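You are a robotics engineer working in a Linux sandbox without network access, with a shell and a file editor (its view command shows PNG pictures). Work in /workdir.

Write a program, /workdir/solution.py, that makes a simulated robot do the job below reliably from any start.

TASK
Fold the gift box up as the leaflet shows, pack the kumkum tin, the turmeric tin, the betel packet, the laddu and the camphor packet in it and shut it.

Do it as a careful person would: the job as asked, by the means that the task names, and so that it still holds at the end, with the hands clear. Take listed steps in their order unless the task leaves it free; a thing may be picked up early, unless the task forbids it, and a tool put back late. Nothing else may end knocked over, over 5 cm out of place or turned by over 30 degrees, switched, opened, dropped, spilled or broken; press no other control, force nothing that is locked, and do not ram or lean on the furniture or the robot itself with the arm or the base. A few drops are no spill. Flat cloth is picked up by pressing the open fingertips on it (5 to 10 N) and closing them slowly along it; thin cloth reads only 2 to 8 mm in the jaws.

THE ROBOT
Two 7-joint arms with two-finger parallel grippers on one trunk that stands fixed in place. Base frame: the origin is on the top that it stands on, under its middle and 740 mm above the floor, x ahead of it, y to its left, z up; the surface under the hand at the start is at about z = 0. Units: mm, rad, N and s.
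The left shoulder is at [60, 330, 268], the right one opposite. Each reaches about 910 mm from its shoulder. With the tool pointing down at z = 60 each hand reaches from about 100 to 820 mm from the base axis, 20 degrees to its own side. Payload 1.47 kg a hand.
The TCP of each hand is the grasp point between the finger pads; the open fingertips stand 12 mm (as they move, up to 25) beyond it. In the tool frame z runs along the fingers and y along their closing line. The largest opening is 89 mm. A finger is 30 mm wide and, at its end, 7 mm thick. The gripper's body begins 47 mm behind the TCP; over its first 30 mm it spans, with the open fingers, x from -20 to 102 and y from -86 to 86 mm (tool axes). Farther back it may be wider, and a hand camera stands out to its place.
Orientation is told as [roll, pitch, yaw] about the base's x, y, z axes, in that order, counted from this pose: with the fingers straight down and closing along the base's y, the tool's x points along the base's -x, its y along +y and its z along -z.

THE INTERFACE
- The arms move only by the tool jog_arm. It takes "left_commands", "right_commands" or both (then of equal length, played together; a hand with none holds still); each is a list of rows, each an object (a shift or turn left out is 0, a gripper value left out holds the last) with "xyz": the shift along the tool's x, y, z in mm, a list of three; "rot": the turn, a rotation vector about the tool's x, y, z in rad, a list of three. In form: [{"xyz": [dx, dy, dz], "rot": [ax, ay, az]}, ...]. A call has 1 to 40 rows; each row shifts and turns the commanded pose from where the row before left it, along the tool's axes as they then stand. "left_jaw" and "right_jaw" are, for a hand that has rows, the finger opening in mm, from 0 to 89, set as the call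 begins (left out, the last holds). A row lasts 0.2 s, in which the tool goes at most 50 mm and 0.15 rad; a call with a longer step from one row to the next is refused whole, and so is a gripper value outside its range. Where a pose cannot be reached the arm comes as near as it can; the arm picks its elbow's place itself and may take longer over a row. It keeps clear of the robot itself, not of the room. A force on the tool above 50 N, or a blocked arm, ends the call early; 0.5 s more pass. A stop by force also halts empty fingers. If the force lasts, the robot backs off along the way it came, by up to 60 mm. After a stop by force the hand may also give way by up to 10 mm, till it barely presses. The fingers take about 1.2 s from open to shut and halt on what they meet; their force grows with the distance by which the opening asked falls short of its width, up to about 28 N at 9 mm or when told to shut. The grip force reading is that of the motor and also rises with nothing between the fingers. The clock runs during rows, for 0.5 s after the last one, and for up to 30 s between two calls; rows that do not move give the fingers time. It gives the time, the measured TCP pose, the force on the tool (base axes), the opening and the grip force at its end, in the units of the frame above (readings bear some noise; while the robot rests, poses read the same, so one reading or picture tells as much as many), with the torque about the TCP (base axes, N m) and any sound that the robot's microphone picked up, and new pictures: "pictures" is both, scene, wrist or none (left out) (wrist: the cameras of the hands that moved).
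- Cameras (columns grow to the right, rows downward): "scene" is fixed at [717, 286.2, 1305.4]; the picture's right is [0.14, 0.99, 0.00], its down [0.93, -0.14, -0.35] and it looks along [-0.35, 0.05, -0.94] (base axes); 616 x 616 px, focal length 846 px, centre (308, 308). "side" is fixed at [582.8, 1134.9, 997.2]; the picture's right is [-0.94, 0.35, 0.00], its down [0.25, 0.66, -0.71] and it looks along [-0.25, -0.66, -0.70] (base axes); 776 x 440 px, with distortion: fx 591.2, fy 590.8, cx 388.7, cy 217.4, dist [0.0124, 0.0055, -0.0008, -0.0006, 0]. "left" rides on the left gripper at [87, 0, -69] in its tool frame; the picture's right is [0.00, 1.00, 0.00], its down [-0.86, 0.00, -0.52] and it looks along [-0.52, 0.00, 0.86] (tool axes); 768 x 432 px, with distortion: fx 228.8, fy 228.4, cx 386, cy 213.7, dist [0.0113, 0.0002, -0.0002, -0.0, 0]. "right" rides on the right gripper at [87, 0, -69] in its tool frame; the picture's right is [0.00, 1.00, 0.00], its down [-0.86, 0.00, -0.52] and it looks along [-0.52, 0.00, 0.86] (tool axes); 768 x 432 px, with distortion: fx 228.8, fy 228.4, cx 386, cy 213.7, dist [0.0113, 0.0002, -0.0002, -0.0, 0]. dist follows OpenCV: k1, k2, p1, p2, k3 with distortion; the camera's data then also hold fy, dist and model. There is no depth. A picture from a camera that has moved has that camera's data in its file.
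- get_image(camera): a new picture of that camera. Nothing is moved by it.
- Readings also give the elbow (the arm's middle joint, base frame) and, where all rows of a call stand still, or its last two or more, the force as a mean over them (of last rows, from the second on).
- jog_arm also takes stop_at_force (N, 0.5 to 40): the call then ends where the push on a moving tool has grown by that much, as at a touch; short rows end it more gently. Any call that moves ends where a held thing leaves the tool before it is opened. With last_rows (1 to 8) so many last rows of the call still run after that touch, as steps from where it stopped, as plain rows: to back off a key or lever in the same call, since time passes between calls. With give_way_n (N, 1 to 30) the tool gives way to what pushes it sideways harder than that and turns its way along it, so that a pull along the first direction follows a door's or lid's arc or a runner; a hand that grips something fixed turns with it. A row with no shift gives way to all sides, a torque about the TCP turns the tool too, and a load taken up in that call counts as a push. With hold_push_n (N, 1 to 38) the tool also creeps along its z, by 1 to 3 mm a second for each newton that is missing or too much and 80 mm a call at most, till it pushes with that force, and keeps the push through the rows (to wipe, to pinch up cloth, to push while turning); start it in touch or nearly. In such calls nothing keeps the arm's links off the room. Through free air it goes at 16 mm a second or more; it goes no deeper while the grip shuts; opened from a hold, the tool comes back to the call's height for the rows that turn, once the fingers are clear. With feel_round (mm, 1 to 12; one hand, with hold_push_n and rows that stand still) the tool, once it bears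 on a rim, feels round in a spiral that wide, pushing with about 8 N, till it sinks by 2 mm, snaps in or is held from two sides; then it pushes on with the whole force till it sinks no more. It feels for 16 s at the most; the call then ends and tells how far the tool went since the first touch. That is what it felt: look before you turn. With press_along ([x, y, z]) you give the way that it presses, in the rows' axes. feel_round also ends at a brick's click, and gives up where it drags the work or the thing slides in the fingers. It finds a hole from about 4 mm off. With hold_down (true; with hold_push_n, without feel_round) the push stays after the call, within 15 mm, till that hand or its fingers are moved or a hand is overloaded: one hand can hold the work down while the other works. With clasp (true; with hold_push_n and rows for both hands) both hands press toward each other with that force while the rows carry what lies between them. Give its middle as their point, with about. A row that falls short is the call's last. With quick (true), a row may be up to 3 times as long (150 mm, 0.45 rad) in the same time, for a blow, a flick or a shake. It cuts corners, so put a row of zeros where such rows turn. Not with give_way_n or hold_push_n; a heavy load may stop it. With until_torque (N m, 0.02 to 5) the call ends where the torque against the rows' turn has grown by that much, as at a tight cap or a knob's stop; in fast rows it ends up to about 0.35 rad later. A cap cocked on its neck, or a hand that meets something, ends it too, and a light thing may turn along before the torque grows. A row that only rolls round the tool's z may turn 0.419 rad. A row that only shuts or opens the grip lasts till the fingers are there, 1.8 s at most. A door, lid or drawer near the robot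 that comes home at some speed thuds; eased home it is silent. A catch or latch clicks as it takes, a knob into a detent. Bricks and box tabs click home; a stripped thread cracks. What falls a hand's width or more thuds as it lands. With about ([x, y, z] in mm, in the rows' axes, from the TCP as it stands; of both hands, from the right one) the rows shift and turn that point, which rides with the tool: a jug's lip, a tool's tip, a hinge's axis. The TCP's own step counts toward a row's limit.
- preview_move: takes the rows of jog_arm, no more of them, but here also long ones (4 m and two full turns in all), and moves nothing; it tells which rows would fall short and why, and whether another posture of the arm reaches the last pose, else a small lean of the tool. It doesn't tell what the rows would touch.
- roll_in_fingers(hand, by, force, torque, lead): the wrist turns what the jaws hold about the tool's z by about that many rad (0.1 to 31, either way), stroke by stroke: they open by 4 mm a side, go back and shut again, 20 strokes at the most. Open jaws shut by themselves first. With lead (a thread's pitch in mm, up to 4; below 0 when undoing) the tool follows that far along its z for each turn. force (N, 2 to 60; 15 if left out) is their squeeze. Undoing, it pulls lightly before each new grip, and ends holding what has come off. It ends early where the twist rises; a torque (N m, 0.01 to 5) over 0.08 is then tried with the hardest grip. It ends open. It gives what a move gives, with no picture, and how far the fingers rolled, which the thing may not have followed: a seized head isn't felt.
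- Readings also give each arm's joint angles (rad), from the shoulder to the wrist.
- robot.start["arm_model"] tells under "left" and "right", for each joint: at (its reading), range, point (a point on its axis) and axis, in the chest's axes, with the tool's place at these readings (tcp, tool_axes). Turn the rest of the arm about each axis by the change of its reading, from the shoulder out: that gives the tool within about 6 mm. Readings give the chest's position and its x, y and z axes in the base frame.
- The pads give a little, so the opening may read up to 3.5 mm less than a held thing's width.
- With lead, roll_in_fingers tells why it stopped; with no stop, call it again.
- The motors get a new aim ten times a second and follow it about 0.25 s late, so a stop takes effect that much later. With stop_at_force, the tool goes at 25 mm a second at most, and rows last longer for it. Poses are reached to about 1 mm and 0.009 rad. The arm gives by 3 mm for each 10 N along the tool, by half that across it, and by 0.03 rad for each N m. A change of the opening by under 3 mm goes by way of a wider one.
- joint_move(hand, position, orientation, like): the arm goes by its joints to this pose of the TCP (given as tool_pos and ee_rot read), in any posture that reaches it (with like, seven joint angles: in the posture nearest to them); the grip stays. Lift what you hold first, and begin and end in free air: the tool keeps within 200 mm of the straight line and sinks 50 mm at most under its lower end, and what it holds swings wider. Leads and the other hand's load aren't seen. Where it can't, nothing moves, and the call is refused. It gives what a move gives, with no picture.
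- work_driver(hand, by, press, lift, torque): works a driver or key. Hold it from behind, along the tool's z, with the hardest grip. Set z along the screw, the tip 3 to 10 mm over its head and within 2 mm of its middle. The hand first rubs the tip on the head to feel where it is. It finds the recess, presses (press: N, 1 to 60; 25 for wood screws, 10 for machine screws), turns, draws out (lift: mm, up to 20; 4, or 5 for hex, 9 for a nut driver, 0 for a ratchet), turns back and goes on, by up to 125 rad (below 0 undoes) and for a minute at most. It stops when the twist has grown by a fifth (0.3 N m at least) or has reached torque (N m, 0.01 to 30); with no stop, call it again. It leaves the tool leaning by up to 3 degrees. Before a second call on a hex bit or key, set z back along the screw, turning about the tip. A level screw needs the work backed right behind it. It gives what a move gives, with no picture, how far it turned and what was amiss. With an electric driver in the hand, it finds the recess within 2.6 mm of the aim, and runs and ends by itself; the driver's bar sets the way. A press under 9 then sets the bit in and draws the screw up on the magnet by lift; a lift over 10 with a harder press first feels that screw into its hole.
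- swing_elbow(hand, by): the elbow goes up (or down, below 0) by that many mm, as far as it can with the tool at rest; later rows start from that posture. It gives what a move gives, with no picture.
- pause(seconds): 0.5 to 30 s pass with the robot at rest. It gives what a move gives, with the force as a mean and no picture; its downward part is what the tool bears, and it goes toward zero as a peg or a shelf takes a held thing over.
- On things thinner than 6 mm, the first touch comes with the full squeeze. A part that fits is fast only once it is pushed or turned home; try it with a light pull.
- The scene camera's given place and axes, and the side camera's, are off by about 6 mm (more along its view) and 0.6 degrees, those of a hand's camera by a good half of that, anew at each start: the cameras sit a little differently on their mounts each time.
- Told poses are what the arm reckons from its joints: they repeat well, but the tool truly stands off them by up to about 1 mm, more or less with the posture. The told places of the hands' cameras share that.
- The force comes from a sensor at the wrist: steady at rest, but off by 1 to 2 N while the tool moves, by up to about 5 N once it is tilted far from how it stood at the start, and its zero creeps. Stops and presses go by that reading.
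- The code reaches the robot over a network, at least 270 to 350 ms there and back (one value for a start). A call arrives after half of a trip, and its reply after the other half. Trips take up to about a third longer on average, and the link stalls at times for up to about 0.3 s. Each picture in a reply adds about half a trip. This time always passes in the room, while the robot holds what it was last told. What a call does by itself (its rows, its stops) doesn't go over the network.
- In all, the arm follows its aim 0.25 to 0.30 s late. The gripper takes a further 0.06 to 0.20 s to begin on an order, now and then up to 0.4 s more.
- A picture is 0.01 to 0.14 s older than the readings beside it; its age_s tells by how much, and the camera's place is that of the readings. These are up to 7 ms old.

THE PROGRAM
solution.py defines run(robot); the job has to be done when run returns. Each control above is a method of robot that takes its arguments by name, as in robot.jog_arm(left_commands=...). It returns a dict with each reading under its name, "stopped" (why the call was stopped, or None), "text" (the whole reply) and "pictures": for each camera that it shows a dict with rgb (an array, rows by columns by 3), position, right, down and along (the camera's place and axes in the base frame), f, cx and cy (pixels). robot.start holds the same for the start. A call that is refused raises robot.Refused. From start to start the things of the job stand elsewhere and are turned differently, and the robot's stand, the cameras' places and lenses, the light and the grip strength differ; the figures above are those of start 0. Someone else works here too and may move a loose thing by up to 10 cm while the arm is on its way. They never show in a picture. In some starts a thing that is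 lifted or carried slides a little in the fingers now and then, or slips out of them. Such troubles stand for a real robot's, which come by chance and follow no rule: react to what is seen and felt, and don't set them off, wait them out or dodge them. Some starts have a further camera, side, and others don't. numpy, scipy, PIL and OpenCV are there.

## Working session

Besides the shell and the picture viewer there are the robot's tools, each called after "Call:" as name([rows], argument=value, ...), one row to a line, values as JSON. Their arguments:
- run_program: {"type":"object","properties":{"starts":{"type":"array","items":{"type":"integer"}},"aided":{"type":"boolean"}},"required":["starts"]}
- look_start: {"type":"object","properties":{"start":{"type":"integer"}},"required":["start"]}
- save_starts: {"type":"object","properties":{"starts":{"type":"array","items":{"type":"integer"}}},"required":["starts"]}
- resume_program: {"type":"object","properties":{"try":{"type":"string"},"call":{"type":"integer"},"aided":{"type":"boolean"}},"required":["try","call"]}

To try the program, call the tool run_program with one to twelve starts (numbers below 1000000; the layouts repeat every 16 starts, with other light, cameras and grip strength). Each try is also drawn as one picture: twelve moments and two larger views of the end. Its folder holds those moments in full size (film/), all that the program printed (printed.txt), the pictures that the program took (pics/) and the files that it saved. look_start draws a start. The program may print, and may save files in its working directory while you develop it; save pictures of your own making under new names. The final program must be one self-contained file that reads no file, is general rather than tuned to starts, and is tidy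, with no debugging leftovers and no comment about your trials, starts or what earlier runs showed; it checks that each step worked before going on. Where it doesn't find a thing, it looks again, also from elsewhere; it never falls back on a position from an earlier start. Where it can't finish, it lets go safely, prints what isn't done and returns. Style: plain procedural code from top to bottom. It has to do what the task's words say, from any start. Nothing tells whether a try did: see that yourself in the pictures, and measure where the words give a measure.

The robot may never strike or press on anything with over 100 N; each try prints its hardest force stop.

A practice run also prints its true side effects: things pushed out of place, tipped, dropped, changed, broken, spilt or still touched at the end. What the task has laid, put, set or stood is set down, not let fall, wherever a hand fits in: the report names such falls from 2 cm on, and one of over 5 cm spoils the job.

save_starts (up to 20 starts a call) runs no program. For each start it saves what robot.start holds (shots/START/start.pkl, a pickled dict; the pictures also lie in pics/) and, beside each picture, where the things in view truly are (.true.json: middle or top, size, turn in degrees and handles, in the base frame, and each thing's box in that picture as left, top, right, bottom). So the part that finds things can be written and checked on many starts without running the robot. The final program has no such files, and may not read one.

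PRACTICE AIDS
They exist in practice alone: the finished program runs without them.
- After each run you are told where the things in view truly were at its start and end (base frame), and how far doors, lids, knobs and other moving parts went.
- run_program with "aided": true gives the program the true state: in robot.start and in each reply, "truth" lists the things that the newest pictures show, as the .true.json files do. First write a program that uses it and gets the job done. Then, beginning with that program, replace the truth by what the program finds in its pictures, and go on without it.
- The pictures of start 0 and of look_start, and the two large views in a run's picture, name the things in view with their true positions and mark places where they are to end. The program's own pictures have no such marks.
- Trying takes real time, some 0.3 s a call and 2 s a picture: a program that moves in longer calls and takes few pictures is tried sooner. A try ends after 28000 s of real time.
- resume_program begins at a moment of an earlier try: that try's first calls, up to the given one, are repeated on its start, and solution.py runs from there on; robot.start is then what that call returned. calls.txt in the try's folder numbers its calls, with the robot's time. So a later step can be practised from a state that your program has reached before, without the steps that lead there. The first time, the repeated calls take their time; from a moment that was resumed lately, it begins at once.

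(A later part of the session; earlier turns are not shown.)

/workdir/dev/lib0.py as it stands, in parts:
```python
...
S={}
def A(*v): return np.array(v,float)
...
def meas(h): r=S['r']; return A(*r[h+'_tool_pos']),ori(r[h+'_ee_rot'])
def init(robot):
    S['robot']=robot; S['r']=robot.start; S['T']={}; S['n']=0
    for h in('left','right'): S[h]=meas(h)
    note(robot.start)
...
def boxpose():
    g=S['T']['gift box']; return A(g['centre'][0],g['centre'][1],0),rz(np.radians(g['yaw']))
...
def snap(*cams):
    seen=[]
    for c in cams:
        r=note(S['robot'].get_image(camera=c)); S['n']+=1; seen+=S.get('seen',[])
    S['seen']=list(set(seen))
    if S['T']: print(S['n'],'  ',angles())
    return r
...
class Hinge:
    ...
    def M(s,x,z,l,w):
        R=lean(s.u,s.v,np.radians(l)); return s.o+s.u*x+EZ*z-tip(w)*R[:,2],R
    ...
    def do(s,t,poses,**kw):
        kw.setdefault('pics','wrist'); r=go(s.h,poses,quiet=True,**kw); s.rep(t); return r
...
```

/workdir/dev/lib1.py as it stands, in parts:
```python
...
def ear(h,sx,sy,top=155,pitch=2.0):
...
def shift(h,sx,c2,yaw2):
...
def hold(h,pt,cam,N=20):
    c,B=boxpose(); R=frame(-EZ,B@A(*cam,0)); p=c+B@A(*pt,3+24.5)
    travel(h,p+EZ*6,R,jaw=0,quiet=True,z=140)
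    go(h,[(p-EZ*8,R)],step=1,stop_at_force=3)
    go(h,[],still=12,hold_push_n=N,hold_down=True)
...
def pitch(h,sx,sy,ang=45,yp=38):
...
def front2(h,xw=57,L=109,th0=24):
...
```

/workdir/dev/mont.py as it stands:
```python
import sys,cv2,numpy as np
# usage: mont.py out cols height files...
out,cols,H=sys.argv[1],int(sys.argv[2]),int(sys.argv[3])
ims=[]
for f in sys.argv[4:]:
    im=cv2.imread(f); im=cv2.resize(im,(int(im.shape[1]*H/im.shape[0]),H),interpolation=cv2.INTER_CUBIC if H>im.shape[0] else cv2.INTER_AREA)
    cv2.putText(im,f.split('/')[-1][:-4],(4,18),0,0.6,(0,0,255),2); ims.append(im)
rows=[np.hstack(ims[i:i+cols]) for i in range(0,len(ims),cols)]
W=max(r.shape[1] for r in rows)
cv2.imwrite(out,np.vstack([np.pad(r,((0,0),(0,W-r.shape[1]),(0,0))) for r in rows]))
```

Call:
resume_program(try="026_start6", call=57, aided=true)

```text
start 6: the program ran to its end; ended at 176 s after 14 calls; force stops 0; side effects: none; picture: runs/031_start6/film.png
truly, at the start (base frame, mm): gift box middle [587.0, 462.0, 2.0], turned -127.0 degrees; kumkum tin middle [439.0, 122.0, 19.0], turned 19.0 degrees; gift box inside top [588.0, 461.0, 3.0], turned -127.0 degrees; turmeric tin middle [507.0, 169.0, 19.0], turned 23.0 degrees; betel packet middle [360.0, 256.0, 19.0], turned 31.0 degrees; laddu middle [435.0, 211.0, 24.0], turned 27.0 degrees; camphor packet middle [434.0, 302.0, 19.0], turned 35.0 degrees; gift box right front ear middle [439.0, 415.0, 2.0], turned to -0.0 degrees (shut 90.0, open 0.0); gift box inner wall middle [470.0, 551.0, 2.0], turned to -0.0 degrees (shut 90.0, open 0.0); gift box wall top middle [492.0, 534.0, 2.0], turned to -0.0 degrees (shut 90.0, open 0.0); gift box front wall middle [515.0, 516.0, 2.0],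 turned to -0.0 degrees (shut 90.0, open 0.0); gift box right side middle [510.0, 361.0, 2.0], turned to 0.0 degrees (shut 90.0, open 0.0); gift box left front ear middle [592.0, 618.0, 2.0], turned to -0.0 degrees (shut 90.0, open 0.0); gift box leaflet middle [459.0, 803.0, 133.0], turned 36.0 degrees; purple felt board middle [435.0, 211.0, 5.0], turned 29.0 degrees; gift box right back ear middle [582.0, 307.0, 2.0], turned to 0.0 degrees (shut 90.0, open 0.0)
truly, at the end (base frame, mm): gift box middle [256.0, -19.0, 2.0], turned 144.0 degrees; kumkum tin middle [439.0, 122.0, 19.0], turned 19.0 degrees; gift box inside top [255.0, -20.0, 4.0], turned 144.0 degrees; turmeric tin middle [507.0, 169.0, 19.0], turned 23.0 degrees; betel packet middle [360.0, 256.0, 19.0], turned 31.0 degrees; laddu middle [435.0, 211.0, 24.0], turned 27.0 degrees; camphor packet middle [434.0, 302.0, 19.0], turned 35.0 degrees; gift box right side middle [172.0, 43.0, 28.0], turned to 84.1 degrees (shut 90.0, open 0.0); gift box right front ear middle [223.0, 116.0, 28.0], turned to -4.1 degrees (shut 90.0, open 0.0); gift box right back ear middle [117.0, -28.0, 27.0], turned to -3.8 degrees (shut 90.0, open 0.0); gift box front wall middle [309.0, 53.0, 4.0], turned to 2.1 degrees (shut 90.0, open 0.0); gift box back wall middle [202.0, -91.0, 2.0], turned to -0.0 degrees (shut 90.0, open 0.0); gift box wall top middle [326.0, 77.0, 5.0], turned to 1.7 degrees (shut 90.0, open 0.0); gift box inner wall middle [343.0, 99.0, 8.0], turned to 1.6 degrees (shut 90.0, open 0.0); gift box right lid wing middle [57.0, -93.0, 5.0], turned to 0.2 degrees (shut 90.0, open 0.0); gift box left side middle [340.0, -81.0, 28.0], turned to 83.7 degrees (shut 90.0, open 0.0)
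truly, parts that move: gift box right front ear turns from 90 (shut) to 0 (open) degrees: -0 at the start, -16.1 to 0.6 on the way, -4.1 at the end; gift box inner wall turns from 90 (shut) to 0 (open) degrees: -0 at the start, -0 to 3.1 on the way, 1.6 at the end; gift box wall top turns from 90 (shut) to 0 (open) degrees: -0 at the start, -0 to 3.7 on the way, 1.7 at the end; gift box front wall turns from 90 (shut) to 0 (open) degrees: -0 at the start, -0.1 to 2.8 on the way, 2.1 at the end; gift box right side turns from 90 (shut) to 0 (open) degrees: 0 at the start, 0 to 143.6 on the way, 84.1 at the end; gift box left front ear turns from 90 (shut) to 0 (open) degrees: -0 at the start, -20.1 to 0.2 on the way, -7.4 at the end; gift box right back ear turns from 90 (shut) to 0 (open) degrees: 0 at the start, -16.3 to 0 on the way, -3.8 at the end; gift box back wall turns from 90 (shut) to 0 (open) degrees: -1.2 at the start, -1.2 to 0.6 on the way, -0 at the end
1    box [257.0, -17.0, 2.0] yaw 144.0 tilt 0 | bw=0 fw=2 iw=2 lbe=-0 lfe=-1 llw=1 ls=76 rs=74 wt=2
3 pinch tipmid 0.3 17.5 lean 0.0 w 2.7 gf 25.1 F 0.0 0.0 M -0.10  [258.0, -17.0, 2.0] 1 [89.8] []
4 over tipmid -15.8 12.6 lean 55.9 w 3.9 gf 25.1 F -2.5 9.7 M -1.33  [255.0, -13.0, 2.0] 0 [143.5] []
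5 back tipmid -0.1 18.2 lean -0.1 w 2.7 gf 25.0 F -0.0 0.3 M -0.02  [257.0, -17.0, 3.0] 0 [89.8] []
6 open tipmid -0.0 18.9 lean 0.0 w 40.2 gf 0.1 F 0.5 0.2 M -0.09  [257.0, -17.0, 3.0] 0 [84.2] []
7 up tipmid 0.1 111.1 lean 0.0 w 40.2 gf 0.0 F -0.4 0.1 M 0.06  [257.0, -17.0, 3.0] 0 [84.2] []
9 pinch tipmid -0.0 18.7 lean 0.0 w 2.7 gf 24.9 F -0.6 0.4 M -0.01  [257.0, -17.0, 2.0] 1 [89.8] []
10 over tipmid -14.0 12.1 lean 54.6 w 3.1 gf 24.8 F -3.1 2.5 M -0.15  [257.0, -19.0, 2.0] 0 [143.6] []
11 back tipmid -0.1 18.5 lean -0.1 w 2.7 gf 24.8 F -0.1 0.0 M 0.00  [256.0, -19.0, 3.0] 1 [90.5] []
12 open tipmid -0.0 19.1 lean 0.0 w 40.2 gf 0.2 F -0.1 0.0 M 0.03  [256.0, -19.0, 2.0] 0 [84.1] []
13 up tipmid -0.1 111.2 lean -0.0 w 40.2 gf 0.2 F -0.2 -0.1 M 0.03  [256.0, -19.0, 2.0] 0 [84.1] []
14    box [256.0, -19.0, 2.0] yaw 144.0 tilt 0 | bw=-0 fw=2 iw=2 ls=84 rbe=-4 rfe=-4 rlw=0 rs=84 wt=2
```

```bash
cd /workdir; cat > dev/e23.py <<'E'
def run(robot):
    init(robot); snap('right')
    ear('right',-1,-1)
    shift('right',-1,A(285,-70,0),144)
    ear('right',-1,1)
    ear('right',1,1)
    ear('right',1,-1)
    shift('right',-1,A(300,-90,0),165)
    pitch('right',-1,-1,50)
    hold('right',(-28,40),(-1,0))
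    H=front2('left')
    snap('scene','right')
E
cat dev/lib0.py dev/lib1.py dev/e23.py > solution.py; tail -3 runs/031_start6/calls.txt
```

```text
69 174.3 s jog_arm
70 175.8 s jog_arm
71 176.2 s get_image
```

Call:
resume_program(try="031_start6", call=70, aided=true)

```text
start 6: the program ran to its end; ended at 334 s after 60 calls; force stops 0; side effects: gift box is still touched; gift box inner is still touched; picture: runs/032_start6/film.png
truly, at the start (base frame, mm): gift box middle [587.0, 462.0, 2.0], turned -127.0 degrees; kumkum tin middle [439.0, 122.0, 19.0], turned 19.0 degrees; gift box inside top [588.0, 461.0, 3.0], turned -127.0 degrees; turmeric tin middle [507.0, 169.0, 19.0], turned 23.0 degrees; betel packet middle [360.0, 256.0, 19.0], turned 31.0 degrees; laddu middle [435.0, 211.0, 24.0], turned 27.0 degrees; camphor packet middle [434.0, 302.0, 19.0], turned 35.0 degrees; gift box right front ear middle [439.0, 415.0, 2.0], turned to -0.0 degrees (shut 90.0, open 0.0); gift box inner wall middle [470.0, 551.0, 2.0], turned to -0.0 degrees (shut 90.0, open 0.0); gift box wall top middle [492.0, 534.0, 2.0], turned to -0.0 degrees (shut 90.0, open 0.0); gift box front wall middle [515.0, 516.0, 2.0], turned to -0.0 degrees (shut 90.0, open 0.0); gift box right side middle [510.0, 361.0, 2.0], turned to 0.0 degrees (shut 90.0, open 0.0); gift box left front ear middle [592.0, 618.0, 2.0], turned to -0.0 degrees (shut 90.0, open 0.0); gift box leaflet middle [459.0, 803.0, 133.0], turned 36.0 degrees; purple felt board middle [435.0, 211.0, 5.0], turned 29.0 degrees; gift box right back ear middle [582.0, 307.0, 2.0], turned to 0.0 degrees (shut 90.0, open 0.0)
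truly, at the end (base frame, mm): gift box middle [303.0, -89.0, 1.0], turned 166.0 degrees; kumkum tin middle [442.0, 126.0, 19.0], turned 20.0 degrees; gift box inside top [302.0, -91.0, 3.0], turned 166.0 degrees; turmeric tin middle [509.0, 174.0, 19.0], turned 24.0 degrees; betel packet middle [361.0, 259.0, 19.0], turned 32.0 degrees; laddu middle [437.0, 215.0, 24.0], turned 28.0 degrees; camphor packet middle [434.0, 306.0, 19.0], turned 36.0 degrees; gift box left back ear middle [360.0, -172.0, 30.0], turned to 79.9 degrees (shut 90.0, open 0.0); gift box inner wall middle [311.0, -57.0, 66.0], turned to 4.0 degrees (shut 90.0, open 0.0); gift box back wall middle [281.0, -176.0, 1.0], turned to 0.2 degrees (shut 90.0, open 0.0); gift box right front ear middle [241.0, -20.0, 30.0], turned to 106.3 degrees (shut 90.0, open 0.0); gift box wall top middle [317.0, -32.0, 54.0], turned to 60.3 degrees (shut 90.0, open 0.0); gift box left side middle [404.0, -115.0, 27.0], turned to 83.9 degrees (shut 90.0, open 0.0); gift box right side middle [201.0, -63.0, 27.0], turned to 82.8 degrees (shut 90.0, open 0.0); gift box front wall middle [318.0, -28.0, 27.0], turned to 92.1 degrees (shut 90.0, open 0.0); gift box left front ear middle [390.0, -60.0, 30.0], turned to 110.4 degrees (shut 90.0, open 0.0)
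truly, parts that move: gift box right front ear turns from 90 (shut) to 0 (open) degrees: -0 at the start, -16.1 to 149.3 on the way, 106.3 at the end; gift box inner wall turns from 90 (shut) to 0 (open) degrees: -0 at the start, -0 to 12.8 on the way, 4 at the end; gift box wall top turns from 90 (shut) to 0 (open) degrees: -0 at the start, -0 to 60.3 on the way, 60.3 at the end; gift box front wall turns from 90 (shut) to 0 (open) degrees: -0 at the start, -0 to 92.1 on the way, 92.1 at the end; gift box right side turns from 90 (shut) to 0 (open) degrees: 0 at the start, 0 to 143.6 on the way, 82.8 at the end; gift box left front ear turns from 90 (shut) to 0 (open) degrees: -0 at the start, -20.1 to 151.1 on the way, 110.4 at the end; gift box right back ear turns from 90 (shut) to 0 (open) degrees: 0 at the start, -16.3 to 150.1 on the way, 84.7 at the end; gift box left side turns from 90 (shut) to 0 (open) degrees: 76.3 at the start, 76.3 to 143.5 on the way, 83.9 at the end
lean -0.2 w 2.7 gf 25.5 F 0.4 -0.6 M -0.10  [300.0, -92.0, 2.0] 0 [89.7] []
38 open tipmid 0.9 18.6 lean -0.1 w 40.2 gf 0.1 F 0.5 -0.2 M -0.08  [300.0, -91.0, 2.0] 0 [84.9] []
39 up tipmid 0.8 109.1 lean -0.1 w 40.2 gf 0.0 F 0.4 -0.4 M -0.07  [300.0, -91.0, 2.0] 0 [84.9] []
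psi (array([ 0., -0.,  0.]), np.float64(-2.4544738870618263))
41 pinch tipmid 0.7 12.2 lean -0.0 w 2.7 gf 24.6 F 0.6 -0.2 M -0.13  [301.0, -91.0, 2.0] 0 [0.5, -0.6, 89.8, 84.8] []
42 p10 tipmid 1.5 17.4 lean -0.2 w 2.7 gf 25.4 F 0.3 0.6 M -0.09  [302.0, -89.0, 13.0] 10 [8.4, -1.3, 89.7, 84.8] []
43 p20 tipmid 0.9 21.8 lean -0.0 w 2.7 gf 24.8 F -0.1 2.5 M -0.10  [303.0, -85.0, 25.0] 19 [17.6, -1.4, 89.9, 84.8] []
44 p30 tipmid 1.1 24.7 lean -0.1 w 2.7 gf 25.2 F 0.8 2.4 M -0.13  [304.0, -80.0, 35.0] 30 [28.5, -1.5, 89.8, 84.8] []
45 p40 tipmid 0.9 27.2 lean -0.2 w 2.7 gf 25.1 F 0.1 2.4 M -0.11  [306.0, -73.0, 43.0] 40 [38.4, -1.5, 89.5, 84.8] []
46 p50 tipmid 0.4 28.3 lean -0.1 w 2.7 gf 25.1 F 0.4 2.9 M -0.15  [308.0, -65.0, 51.0] 50 [49.8, -1.5, 89.8, 84.8] []
47 back tipmid 1.0 12.2 lean -0.2 w 2.7 gf 25.0 F 0.2 -0.1 M -0.10  [301.0, -90.0, 2.0] 0 [23.9, -0.2, 89.7, 84.8] []
48 open tipmid 0.9 12.8 lean -0.2 w 40.2 gf 0.0 F 0.5 -0.2 M -0.07  [301.0, -90.0, 2.0] 0 [23.9, -0.2, 84.9, 84.8] []
49 up tipmid 0.5 109.3 lean -0.1 w 40.2 gf 0.2 F 0.7 -0.1 M -0.10  [301.0, -90.0, 2.0] 0 [23.9, -0.2, 84.9, 84.8] []
51 right t 310.4 err [1.4 1.4 8.2] rerr 0.000 pos [ 319.1 -134.5   27.7] F [0.6, 0.2, 0.6] w 0.0 stop stopped in row 6 (right hand): the force on the to []
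52 right t 313.6 err [ 0.4  0.4 -0.5] rerr 0.002 pos [ 319.5 -134.1   27.2] F [-5.6, -4.2, 19.4] w 0.0 stop  []
54 at tipmid 113.4 22.2 lean -0.3 w 0.0 gf 22.9 F 0.6 -0.2 M -0.03  8 (left hand): the force on the tool changed  [303.0, -89.0, 2.0] 0 [24.0, 1.3, 0.8, 85.6, 83.6, 84.9, 84.4] []
55 th90 tipmid 8.4 86.0 lean 0.3 w 0.0 gf 22.8 F 1.3 0.1 M 0.02  [303.0, -89.0, 2.0] 0 [88.5, 6.5, 5.6, 89.4, 89.4, 84.4, 84.4] []
56 top120 tipmid -7.1 82.4 lean 0.5 w 0.0 gf 22.8 F 4.6 0.5 M 0.08  [303.0, -89.0, 2.0] 0 [92.0, 15.1, 12.2, 108.8, 105.7, 83.9, 84.4] []
57 top150 tipmid -21.3 71.8 lean 0.4 w 0.0 gf 22.6 F 4.7 3.4 M 0.12  [303.0, -89.0, 1.0] 0 [92.1, 40.9, 12.8, 110.3, 106.2, 83.9, 82.8] []
58 top180 tipmid -25.8 65.1 lean 0.7 w 0.0 gf 22.1 F 17.2 29.5 M 0.22  [303.0, -89.0, 1.0] 0 [92.1, 59.8, 4.5, 110.4, 106.3, 83.9, 82.8] []
60    box [303.0, -89.0, 1.0] yaw 166.0 tilt 0 | bw=0 fw=92 iw=4 lbe=80 lfe=110 ls=84 rfe=106 rs=83 wt=60
```

```bash
cd /workdir; tail -13 runs/032_start6/calls.txt | tr '\n' ';'; ls runs/032_start6/pics | tail -14; python3 dev/mont.py /tmp/m.png 2 432 $(ls runs/032_start6/pics/*_left.png | tail -3) $(ls runs/032_start6/pics/*_right.png | tail -1)
```

```text
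118 302.1 s jog_arm;119 303.6 s jog_arm;120 308.3 s jog_arm;121 310.4 s jog_arm;122 313.6 s jog_arm;123 321.9 s jog_arm;124 324.2 s jog_arm;125 327.8 s jog_arm;126 329.4 s jog_arm;127 331.0 s jog_arm;128 332.6 s jog_arm;129 333.1 s get_image;130 333.5 s get_image;164_left.json
164_left.png
165_left.json
165_left.png
167_left.json
167_left.png
168_left.json
168_left.png
169_left.json
169_left.png
170_scene.json
170_scene.png
171_right.json
171_right.png
```

View /tmp/m.png

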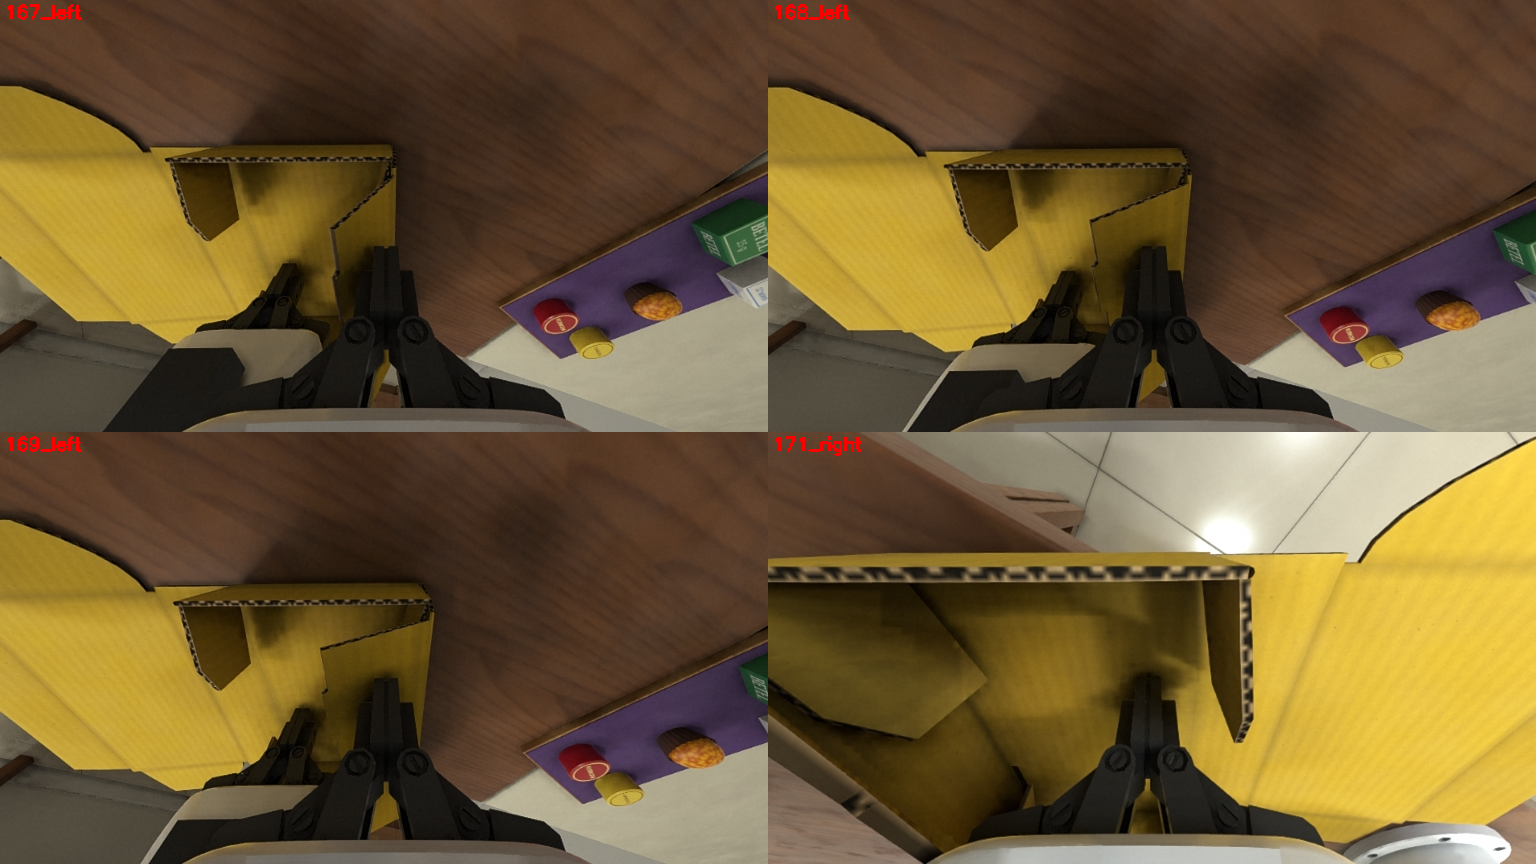

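```bash
cd /workdir; cat > dev/e24.py <<'E'
def run(robot):
    init(robot); snap('right')
    hold('right',(-35,35),(0,1))
    H=front2('left')
    print(S['r']['right_contact_force'])
    for w,x in ((14,-23),(28,-17),(42,-10)):
        H.do('w%d'%w,[H.M(x,54,0,w)],jaw=w,still=1)
    for z in (46,38,30,22,14):
        H.do('z%d'%z,[H.M(-14,z,0,42)],still=0)
    H.do('shut',[H.M(-4,14,0,12)],jaw=0,still=5,step=3)
    H.do('open',[],jaw=40,still=2)
    H.do('up',[H.M(-4,110,0,40)])
    snap('scene','right')
E
cat dev/lib0.py dev/lib1.py dev/e24.py > solution.py
```

```text
(no output)
```

Call:
resume_program(try="032_start6", call=119, aided=true)

```text
start 6: the program ran to its end; ended at 350 s after 23 calls; force stops 0; side effects: gift box is still touched; picture: runs/033_start6/film.png
truly, at the start (base frame, mm): gift box middle [587.0, 462.0, 2.0], turned -127.0 degrees; kumkum tin middle [439.0, 122.0, 19.0], turned 19.0 degrees; gift box inside top [588.0, 461.0, 3.0], turned -127.0 degrees; turmeric tin middle [507.0, 169.0, 19.0], turned 23.0 degrees; betel packet middle [360.0, 256.0, 19.0], turned 31.0 degrees; laddu middle [435.0, 211.0, 24.0], turned 27.0 degrees; camphor packet middle [434.0, 302.0, 19.0], turned 35.0 degrees; gift box right front ear middle [439.0, 415.0, 2.0], turned to -0.0 degrees (shut 90.0, open 0.0); gift box inner wall middle [470.0, 551.0, 2.0], turned to -0.0 degrees (shut 90.0, open 0.0); gift box wall top middle [492.0, 534.0, 2.0], turned to -0.0 degrees (shut 90.0, open 0.0); gift box front wall middle [515.0, 516.0, 2.0], turned to -0.0 degrees (shut 90.0, open 0.0); gift box right side middle [510.0, 361.0, 2.0], turned to 0.0 degrees (shut 90.0, open 0.0); gift box left front ear middle [592.0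, 618.0, 2.0], turned to -0.0 degrees (shut 90.0, open 0.0); gift box leaflet middle [459.0, 803.0, 133.0], turned 36.0 degrees; purple felt board middle [435.0, 211.0, 5.0], turned 29.0 degrees; gift box right back ear middle [582.0, 307.0, 2.0], turned to 0.0 degrees (shut 90.0, open 0.0)
truly, at the end (base frame, mm): gift box middle [304.0, -87.0, 2.0], turned 165.0 degrees; kumkum tin middle [442.0, 126.0, 19.0], turned 20.0 degrees; gift box inside top [304.0, -88.0, 3.0], turned 165.0 degrees; turmeric tin middle [509.0, 174.0, 19.0], turned 24.0 degrees; betel packet middle [361.0, 259.0, 19.0], turned 32.0 degrees; laddu middle [437.0, 215.0, 24.0], turned 28.0 degrees; camphor packet middle [434.0, 306.0, 19.0], turned 36.0 degrees; gift box left back ear middle [360.0, -170.0, 29.0], turned to 79.9 degrees (shut 90.0, open 0.0); gift box back wall middle [281.0, -173.0, 2.0], turned to 0.1 degrees (shut 90.0, open 0.0); gift box left side middle [404.0, -114.0, 27.0], turned to 84.9 degrees (shut 90.0, open 0.0); gift box inner wall middle [323.0, -15.0, 64.0], turned to 31.9 degrees (shut 90.0, open 0.0); gift box right front ear middle [248.0, -6.0, 30.0], turned to 85.3 degrees (shut 90.0, open 0.0); gift box left front ear middle [393.0, -46.0, 30.0], turned to 86.2 degrees (shut 90.0, open 0.0); gift box wall top middle [329.0, 4.0, 45.0], turned to 56.7 degrees (shut 90.0, open 0.0); gift box right back ear middle [215.0, -128.0, 29.0], turned to 84.7 degrees (shut 90.0, open 0.0); gift box front wall middle [325.0, -9.0, 22.0], turned to 52.2 degrees (shut 90.0, open 0.0)
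truly, parts that move: gift box right front ear turns from 90 (shut) to 0 (open) degrees: -0 at the start, -4.1 to 149.3 on the way, 85.3 at the end; gift box inner wall turns from 90 (shut) to 0 (open) degrees: -0 at the start, -0 to 61.4 on the way, 31.9 at the end; gift box wall top turns from 90 (shut) to 0 (open) degrees: -0 at the start, -0 to 98 on the way, 56.7 at the end; gift box front wall turns from 90 (shut) to 0 (open) degrees: -0 at the start, -0 to 92.1 on the way, 52.2 at the end; gift box right side turns from 90 (shut) to 0 (open) degrees: 0 at the start, 0 to 90.9 on the way, 89.4 at the end; gift box left front ear turns from 90 (shut) to 0 (open) degrees: -0 at the start, -7.3 to 151.1 on the way, 86.2 at the end; gift box right back ear turns from 90 (shut) to 0 (open) degrees: 0 at the start, -3.8 to 150.1 on the way, 84.7 at the end; gift box back wall turns from 90 (shut) to 0 (open) degrees: -0 at the start, -1.5 to 1.2 on the way, 0.1 at the end
: the force on the to []
4 right t 312.0 err [ 0.5  0.5 -0.5] rerr 0.001 pos [ 327.2 -132.7   27.2] F [-4.6, -5.1, 19.3] w 0.0 stop  []
6 at tipmid 113.6 22.6 lean -0.0 w 0.0 gf 22.6 F 0.8 0.4 M -0.04  8 (left hand): the force on the tool changed  [302.0, -89.0, 2.0] 0 [24.0, 1.3, 0.8, 85.6, 83.6, 84.8, 84.4] []
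7 th90 tipmid 8.5 86.4 lean 0.1 w 0.0 gf 22.7 F 1.7 -0.2 M -0.02  [303.0, -89.0, 2.0] 0 [88.3, 6.5, 5.7, 89.3, 89.3, 84.3, 84.4] []
8 top120 tipmid -6.8 82.8 lean 0.2 w 0.0 gf 22.2 F 4.4 0.6 M 0.10  [303.0, -89.0, 2.0] 0 [91.9, 14.7, 12.0, 107.8, 105.1, 83.9, 82.9] []
9 top150 tipmid -21.2 72.1 lean 0.2 w 0.0 gf 22.3 F 4.2 3.8 M 0.07  [303.0, -89.0, 1.0] 0 [92.1, 39.6, 12.9, 109.9, 106.0, 83.9, 82.8] []
10 top180 tipmid -27.6 59.2 lean 0.2 w 0.0 gf 22.4 F 7.6 14.8 M 0.14  [303.0, -89.0, 1.0] 0 [92.1, 63.9, 16.2, 110.2, 106.6, 83.9, 83.4] []
[-2.5, -3.5, 19.8]
11 w14 tipmid -26.6 57.8 lean -0.1 w 14.4 gf 0.1 F -0.7 7.0 M -0.08  [303.0, -89.0, 1.0] 0 [91.5, 67.0, 14.7, 106.5, 106.5, 84.2, 84.2] []
12 w28 tipmid -19.9 56.8 lean -0.4 w 29.2 gf 0.9 F -0.5 6.5 M -0.20  [303.0, -89.0, 1.0] 0 [91.5, 68.4, 13.3, 106.7, 106.7, 84.4, 84.4] []
13 w42 tipmid -12.7 56.9 lean -0.3 w 43.3 gf 1.5 F -0.8 5.5 M -0.14  [303.0, -89.0, 1.0] 0 [91.3, 68.7, 13.0, 106.1, 106.0, 84.5, 84.5] []
14 z46 tipmid -16.5 49.9 lean -0.3 w 44.1 gf 1.3 F -1.2 5.2 M -0.09  [303.0, -89.0, 1.0] 0 [88.0, 77.4, 14.2, 100.5, 100.3, 86.6, 86.6] []
15 z38 tipmid -16.3 41.6 lean -0.2 w 44.5 gf 2.4 F -1.1 5.8 M -0.08  [303.0, -89.0, 1.0] 0 [87.5, 91.8, 13.9, 93.4, 93.7, 90.1, 90.2] []
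16 z30 tipmid -17.3 34.7 lean -0.3 w 45.6 gf 6.1 F 0.1 9.8 M -0.09  [303.0, -89.0, 1.0] 0 [88.1, 97.8, 17.9, 90.6, 90.8, 90.3, 90.5] []
17 z22 tipmid -17.2 28.3 lean -0.2 w 46.4 gf 7.3 F 0.1 10.4 M -0.03  [303.0, -89.0, 1.0] 0 [88.2, 98.0, 30.4, 90.2, 90.4, 90.3, 90.5] []
18 z14 tipmid -17.1 19.5 lean -0.2 w 46.8 gf 7.6 F 0.7 10.3 M -0.10  [303.0, -89.0, 1.0] 0 [88.5, 97.8, 44.9, 90.1, 90.1, 90.3, 90.5] []
19 shut tipmid -11.2 19.7 lean -0.8 w 39.4 gf 20.3 F -8.1 6.5 M -0.17  [304.0, -87.0, 2.0] 0 [88.8, 97.7, 61.4, 89.6, 89.6, 90.3, 90.5] []
20 open tipmid -12.1 21.4 lean -0.8 w 41.3 gf 0.6 F -0.0 3.2 M -0.09  [304.0, -87.0, 2.0] 0 [88.2, 92.7, 50.4, 89.5, 89.5, 89.4, 89.4] []
21 up tipmid -3.6 109.7 lean 0.1 w 40.6 gf 0.1 F 0.4 0.0 M -0.07  [304.0, -87.0, 2.0] 0 [52.2, 56.7, 31.9, 86.2, 85.3, 84.9, 89.4] []
23    box [304.0, -87.0, 2.0] yaw 165.0 tilt 0 | bw=0 fw=52 iw=32 lbe=80 lfe=86 ls=85 rbe=85 rfe=85 wt=57
```

```bash
cd /workdir; tail -24 runs/033_start6/calls.txt | tr '\n' ';'; cat > dev/e25.py <<'E'
def run(robot):
    init(robot); snap('left'); S['left']=meas('left')
    h='left'; xw=57
    c,B=boxpose(); H=Hinge(h,c+B@A(xw,-64,0),B@A(0,-1,0),B@A(np.sign(xw),0,0),'front wall,wall top,inner wall,left front ear,right front ear,left side,right side')
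    for w,x in ((16,-26),(32,-22),(46,-19)):
        H.do('w%d'%w,[H.M(x,56,0,w)],jaw=w,still=1,pics='none')
    for xi,z in ((-41,46),(-37,35),(-30,26),(-21,20)):
        w=3-xi
        H.do('z%d'%z,[H.M(xi+w/2,z,0,w)],jaw=w,still=1)
    H.do('shut',[H.M(-4,17,0,12)],jaw=0,still=5,step=3)
    print(S['r']['text'])
    H.do('open',[],jaw=30,still=2)
    H.do('up',[H.M(-4,110,0,30)])
    snap('scene','right')
E
cat dev/lib0.py dev/lib1.py dev/e25.py > solution.py
```

```text
119 303.6 s jog_arm;120 304.0 s get_image;121 306.4 s jog_arm;122 308.8 s jog_arm;123 312.0 s jog_arm;124 320.2 s jog_arm;125 322.5 s jog_arm;126 326.2 s jog_arm;127 327.8 s jog_arm;128 329.4 s jog_arm;129 331.0 s jog_arm;130 332.4 s jog_arm;131 333.8 s jog_arm;132 335.2 s jog_arm;133 336.4 s jog_arm;134 337.6 s jog_arm;135 339.4 s jog_arm;136 340.6 s jog_arm;137 341.8 s jog_arm;138 344.6 s jog_arm;139 347.0 s jog_arm;140 348.7 s jog_arm;141 349.1 s get_image;142 349.6 s get_image;
```

Call:
resume_program(try="033_start6", call=129, aided=true)

```text
start 6: the program crashed; ended at 332 s after 1 calls; force stops 0; side effects: gift box is still touched; gift box inner is still touched; picture: runs/034_start6/film.png
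truly, at the start (base frame, mm): gift box middle [587.0, 462.0, 2.0], turned -127.0 degrees; kumkum tin middle [439.0, 122.0, 19.0], turned 19.0 degrees; gift box inside top [588.0, 461.0, 3.0], turned -127.0 degrees; turmeric tin middle [507.0, 169.0, 19.0], turned 23.0 degrees; betel packet middle [360.0, 256.0, 19.0], turned 31.0 degrees; laddu middle [435.0, 211.0, 24.0], turned 27.0 degrees; camphor packet middle [434.0, 302.0, 19.0], turned 35.0 degrees; gift box right front ear middle [439.0, 415.0, 2.0], turned to -0.0 degrees (shut 90.0, open 0.0); gift box inner wall middle [470.0, 551.0, 2.0], turned to -0.0 degrees (shut 90.0, open 0.0); gift box wall top middle [492.0, 534.0, 2.0], turned to -0.0 degrees (shut 90.0, open 0.0); gift box front wall middle [515.0, 516.0, 2.0], turned to -0.0 degrees (shut 90.0, open 0.0); gift box right side middle [510.0, 361.0, 2.0], turned to 0.0 degrees (shut 90.0, open 0.0); gift box left front ear middle [592.0, 618.0, 2.0], turned to -0.0 degrees (shut 90.0, open 0.0); gift box leaflet middle [459.0, 803.0, 133.0], turned 36.0 degrees; purple felt board middle [435.0, 211.0, 5.0], turned 29.0 degrees; gift box right back ear middle [582.0, 307.0, 2.0], turned to 0.0 degrees (shut 90.0, open 0.0)
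truly, at the end (base frame, mm): gift box middle [303.0, -89.0, 1.0], turned 166.0 degrees; kumkum tin middle [442.0, 126.0, 19.0], turned 20.0 degrees; gift box inside top [302.0, -91.0, 3.0], turned 166.0 degrees; turmeric tin middle [509.0, 174.0, 19.0], turned 24.0 degrees; betel packet middle [361.0, 259.0, 19.0], turned 32.0 degrees; laddu middle [437.0, 215.0, 24.0], turned 28.0 degrees; camphor packet middle [434.0, 306.0, 19.0], turned 36.0 degrees; gift box left back ear middle [360.0, -172.0, 30.0], turned to 79.9 degrees (shut 90.0, open 0.0); gift box right front ear middle [242.0, -20.0, 30.0], turned to 106.9 degrees (shut 90.0, open 0.0); gift box inner wall middle [310.0, -59.0, 58.0], turned to 16.6 degrees (shut 90.0, open 0.0); gift box wall top middle [317.0, -32.0, 54.0], turned to 65.2 degrees (shut 90.0, open 0.0); gift box back wall middle [280.0, -176.0, 1.0], turned to 0.1 degrees (shut 90.0, open 0.0); gift box left side middle [404.0, -115.0, 27.0], turned to 83.9 degrees (shut 90.0, open 0.0); gift box right side middle [202.0, -63.0, 27.0], turned to 83.9 degrees (shut 90.0, open 0.0); gift box front wall middle [318.0, -28.0, 27.0], turned to 91.9 degrees (shut 90.0, open 0.0); gift box left front ear middle [390.0, -59.0, 30.0], turned to 109.0 degrees (shut 90.0, open 0.0)
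truly, parts that move: gift box right front ear turns from 90 (shut) to 0 (open) degrees: -0 at the start, -0 to 106.9 on the way, 106.9 at the end; gift box inner wall turns from 90 (shut) to 0 (open) degrees: -0 at the start, -0 to 16.6 on the way, 16.6 at the end; gift box wall top turns from 90 (shut) to 0 (open) degrees: -0 at the start, -0 to 65.2 on the way, 65.2 at the end; gift box front wall turns from 90 (shut) to 0 (open) degrees: -0 at the start, -0 to 92.1 on the way, 91.9 at the end; gift box right side turns from 90 (shut) to 0 (open) degrees: 0 at the start, 0 to 84.4 on the way, 83.9 at the end; gift box left front ear turns from 90 (shut) to 0 (open) degrees: -0 at the start, -0 to 110.2 on the way, 109 at the end; gift box right back ear turns from 90 (shut) to 0 (open) degrees: 0 at the start, 0 to 84.8 on the way, 84.7 at the end; gift box left side turns from 90 (shut) to 0 (open) degrees: 84.9 at the start, 83.9 to 84.9 on the way, 83.9 at the end
1    box [303.0, -89.0, 1.0] yaw 166.0 tilt 0 | bw=0 fw=92 iw=17 lbe=80 lfe=110 ls=84 rfe=107 rs=84 wt=65
Traceback (most recent call last):
  File "solution.py", line 237, in run
    init(robot); snap('left'); S['left']=meas('left')
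                                         ~~~~^^^^^^^^
  File "solution.py", line 14, in meas
    def meas(h): r=S['r']; return A(*r[h+'_tool_pos']),ori(r[h+'_ee_rot'])
                                     ~^^^^^^^^^^^^^^^
KeyError: 'left_tool_pos'
```

```bash
cd /workdir; python3 - <<'E'
s=open('dev/e25.py').read()
a=s.index("    init(robot)"); b=s.index("    for w,x in")
s=s[:a]+"    init(robot); snap('right')\n    H=front2('left')\n"+s[b:]
open('dev/e25.py','w').write(s)
E
cat dev/lib0.py dev/lib1.py dev/e25.py > solution.py
```

```text
(no output)
```

Call:
resume_program(try="033_start6", call=123, aided=true)

```text
start 6: the program ran to its end; ended at 350 s after 19 calls; force stops 0; side effects: gift box is still touched; picture: runs/035_start6/film.png
truly, at the start (base frame, mm): gift box middle [587.0, 462.0, 2.0], turned -127.0 degrees; kumkum tin middle [439.0, 122.0, 19.0], turned 19.0 degrees; gift box inside top [588.0, 461.0, 3.0], turned -127.0 degrees; turmeric tin middle [507.0, 169.0, 19.0], turned 23.0 degrees; betel packet middle [360.0, 256.0, 19.0], turned 31.0 degrees; laddu middle [435.0, 211.0, 24.0], turned 27.0 degrees; camphor packet middle [434.0, 302.0, 19.0], turned 35.0 degrees; gift box right front ear middle [439.0, 415.0, 2.0], turned to -0.0 degrees (shut 90.0, open 0.0); gift box inner wall middle [470.0, 551.0, 2.0], turned to -0.0 degrees (shut 90.0, open 0.0); gift box wall top middle [492.0, 534.0, 2.0], turned to -0.0 degrees (shut 90.0, open 0.0); gift box front wall middle [515.0, 516.0, 2.0], turned to -0.0 degrees (shut 90.0, open 0.0); gift box right side middle [510.0, 361.0, 2.0], turned to 0.0 degrees (shut 90.0, open 0.0); gift box left front ear middle [592.0, 618.0, 2.0], turned to -0.0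 degrees (shut 90.0, open 0.0); gift box leaflet middle [459.0, 803.0, 133.0], turned 36.0 degrees; purple felt board middle [435.0, 211.0, 5.0], turned 29.0 degrees; gift box right back ear middle [582.0, 307.0, 2.0], turned to 0.0 degrees (shut 90.0, open 0.0)
truly, at the end (base frame, mm): gift box middle [303.0, -89.0, 2.0], turned 166.0 degrees; kumkum tin middle [442.0, 126.0, 19.0], turned 20.0 degrees; gift box inside top [302.0, -91.0, 3.0], turned 166.0 degrees; turmeric tin middle [509.0, 174.0, 19.0], turned 24.0 degrees; betel packet middle [361.0, 259.0, 19.0], turned 32.0 degrees; laddu middle [437.0, 215.0, 24.0], turned 28.0 degrees; camphor packet middle [434.0, 306.0, 19.0], turned 36.0 degrees; gift box left back ear middle [360.0, -171.0, 29.0], turned to 79.9 degrees (shut 90.0, open 0.0); gift box back wall middle [281.0, -176.0, 2.0], turned to 0.1 degrees (shut 90.0, open 0.0); gift box left side middle [403.0, -114.0, 27.0], turned to 84.9 degrees (shut 90.0, open 0.0); gift box inner wall middle [325.0, -1.0, 73.0], turned to 6.6 degrees (shut 90.0, open 0.0); gift box right front ear middle [246.0, -9.0, 30.0], turned to 85.3 degrees (shut 90.0, open 0.0); gift box left front ear middle [391.0, -47.0, 30.0], turned to 86.2 degrees (shut 90.0, open 0.0); gift box wall top middle [326.0, 4.0, 45.0], turned to 41.5 degrees (shut 90.0, open 0.0); gift box right back ear middle [214.0, -132.0, 30.0], turned to 84.7 degrees (shut 90.0, open 0.0); gift box front wall middle [323.0, -11.0, 22.0], turned to 51.7 degrees (shut 90.0, open 0.0)
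truly, parts that move: gift box right front ear turns from 90 (shut) to 0 (open) degrees: -0 at the start, -0 to 105.3 on the way, 85.3 at the end; gift box inner wall turns from 90 (shut) to 0 (open) degrees: -0 at the start, -0 to 19.8 on the way, 6.6 at the end; gift box wall top turns from 90 (shut) to 0 (open) degrees: -0 at the start, -0 to 75.6 on the way, 41.5 at the end; gift box front wall turns from 90 (shut) to 0 (open) degrees: -0 at the start, -0 to 92 on the way, 51.7 at the end; gift box right side turns from 90 (shut) to 0 (open) degrees: 0 at the start, 0 to 86.9 on the way, 86.8 at the end; gift box left front ear turns from 90 (shut) to 0 (open) degrees: -0 at the start, -0 to 109.9 on the way, 86.2 at the end; gift box right back ear turns from 90 (shut) to 0 (open) degrees: 0 at the start, 0 to 84.8 on the way, 84.7 at the end; gift box left side turns from 90 (shut) to 0 (open) degrees: 84.9 at the start, 83.9 to 86.9 on the way, 84.9 at the end
6.0 12.2 M 0.05  [303.0, -89.0, 1.0] 0 [92.0, 60.0, 19.8, 109.9, 104.9, 83.9, 82.9] []
8 w16 tipmid -27.8 58.9 lean -0.3 w 16.4 gf 0.0 F 0.9 4.6 M -0.09  [303.0, -89.0, 1.0] 0 [91.6, 63.1, 16.0, 104.2, 103.7, 83.9, 83.6] []
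9 w32 tipmid -23.2 58.5 lean -0.5 w 33.5 gf 0.0 F 1.2 3.2 M -0.13  [303.0, -89.0, 1.0] 0 [91.3, 61.7, 14.6, 100.9, 101.0, 83.9, 83.7] []
10 w46 tipmid -19.9 57.5 lean -0.3 w 46.8 gf 0.3 F 0.8 2.9 M -0.06  [303.0, -89.0, 2.0] 0 [91.1, 60.0, 14.0, 98.6, 98.4, 83.9, 83.7] []
11 z46 tipmid -20.5 51.5 lean -0.4 w 46.8 gf 3.7 F 1.5 8.9 M 0.10  [303.0, -89.0, 1.0] 0 [91.1, 63.4, 16.4, 98.6, 98.6, 84.3, 84.3] []
12 z35 tipmid -17.6 41.3 lean -0.3 w 44.1 gf 6.5 F 3.9 10.6 M 0.06  [303.0, -89.0, 1.0] 0 [90.9, 68.5, 16.7, 98.2, 98.3, 85.4, 85.4] []
13 z26 tipmid -11.8 31.2 lean -0.1 w 37.8 gf 7.0 F 6.2 10.9 M 0.19  [303.0, -89.0, 1.0] 0 [90.7, 64.7, 11.0, 96.6, 96.7, 86.3, 86.3] []
14 z20 tipmid -9.1 27.0 lean -0.1 w 33.5 gf 15.2 F 6.6 13.9 M 0.11  [303.0, -89.0, 1.0] 0 [90.7, 70.5, 13.4, 95.7, 95.7, 86.6, 86.6] []
15 shut tipmid -7.5 25.2 lean -0.6 w 33.9 gf 15.4 F 0.9 14.6 M -0.01  [303.0, -89.0, 1.0] 0 [88.4, 75.6, 12.2, 93.4, 93.4, 86.9, 86.9] []
time_s: 344.5
left_tool_pos: [264.1, -20.1, 49.8]
left_ee_rot: [-0.011, -0.012, -0.258]
left_contact_force: [-0.2, 1.0, 14.6]
left_mean force: [-0.32, 1.06, 14.74]
left_moment: [-0.02, -0.03, 0.09]
left_grip_width: 33.9
left_gripper_force: 15.4
left_joint angles: [0.653, 0.127, 0.382, 2.498, -0.099, 0.511, -2.283]
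left_elbow: [116.1, 263.1, 552.1]
right_tool_pos: [328.8, -132.2, 27.5]
right_ee_rot: [-0.006, -0.004, 1.307]
right_contact_force: [-1.7, -3.3, 19.2]
right_mean force: [-1.84, -3.55, 19.15]
right_still pressing with: 20
right_moment: [-0.16, 0.22, 0.05]
right_grip_width: 0.0
right_gripper_force: 22.3
right_joint angles: [0.426, 0.005, 0.208, 2.745, -0.009, 0.386, 2.478]
right_elbow: [103.9, -298.0, 561.0]
left joints allow a turn about the tool's z of: [1.396, -5.411]
chest position: [-0.1, 0.0, 267.9]
chest axes: [[1.0, 0.0, 0.0003], [0.0, 1.0, -0.0001], [-0.0003, 0.0001, 1.0]]
16 open tipmid -8.6 29.5 lean -1.0 w 32.8 gf 0.3 F 1.2 4.8 M -0.09  2 (left hand): the held thing left the tool;  [303.0, -89.0, 1.0] 0 [90.3, 68.5, 10.9, 94.2, 94.2, 86.7, 86.8] []
17 up tipmid -3.3 109.3 lean 0.1 w 41.0 gf 0.7 F 0.4 0.2 M -0.07  [303.0, -89.0, 2.0] 0 [51.7, 41.5, 6.6, 86.2, 85.3, 84.9, 86.8] []
19    box [303.0, -89.0, 2.0] yaw 166.0 tilt 0 | bw=0 fw=52 iw=7 lbe=80 lfe=86 ls=85 rbe=85 rfe=85 wt=42
```

```bash
cd /workdir; ls runs/035_start6/pics/*left.png runs/033_start6/pics/*left.png | tr '\n' ' '; python3 - <<'E'
import cv2,glob,numpy as np
a=sorted(glob.glob('/workdir/runs/033_start6/pics/*left.png'))[4:14]
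b=sorted(glob.glob('/workdir/runs/035_start6/pics/*left.png'))[4:10]
ims=[]
for f in a+b:
    im=cv2.imread(f)[130:400,220:560].copy(); im=np.clip(im*1.8,0,255).astype(np.uint8); cv2.putText(im,f[14:17]+f[-12:-9],(3,14),0,0.5,(0,0,255),1); ims.append(im)
while len(ims)%4: ims.append(ims[0]*0)
cv2.imwrite('/tmp/m.png',np.vstack([np.hstack(ims[i:i+4]) for i in range(0,len(ims),4)]))
E
```

```text
runs/033_start6/pics/167_left.png runs/033_start6/pics/168_left.png runs/033_start6/pics/169_left.png runs/033_start6/pics/170_left.png runs/033_start6/pics/171_left.png runs/033_start6/pics/172_left.png runs/033_start6/pics/173_left.png runs/033_start6/pics/174_left.png runs/033_start6/pics/175_left.png runs/033_start6/pics/176_left.png runs/033_start6/pics/178_left.png runs/033_start6/pics/179_left.png runs/033_start6/pics/180_left.png runs/033_start6/pics/181_left.png runs/033_start6/pics/182_left.png runs/033_start6/pics/183_left.png runs/035_start6/pics/168_left.png runs/035_start6/pics/169_left.png runs/035_start6/pics/170_left.png runs/035_start6/pics/171_left.png runs/035_start6/pics/172_left.png runs/035_start6/pics/176_left.png runs/035_start6/pics/177_left.png runs/035_start6/pics/179_left.png runs/035_start6/pics/180_left.png runs/035_start6/pics/181_left.png runs/035_start6/pics/182_left.png runs/035_start6/pics/183_left.png 
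```

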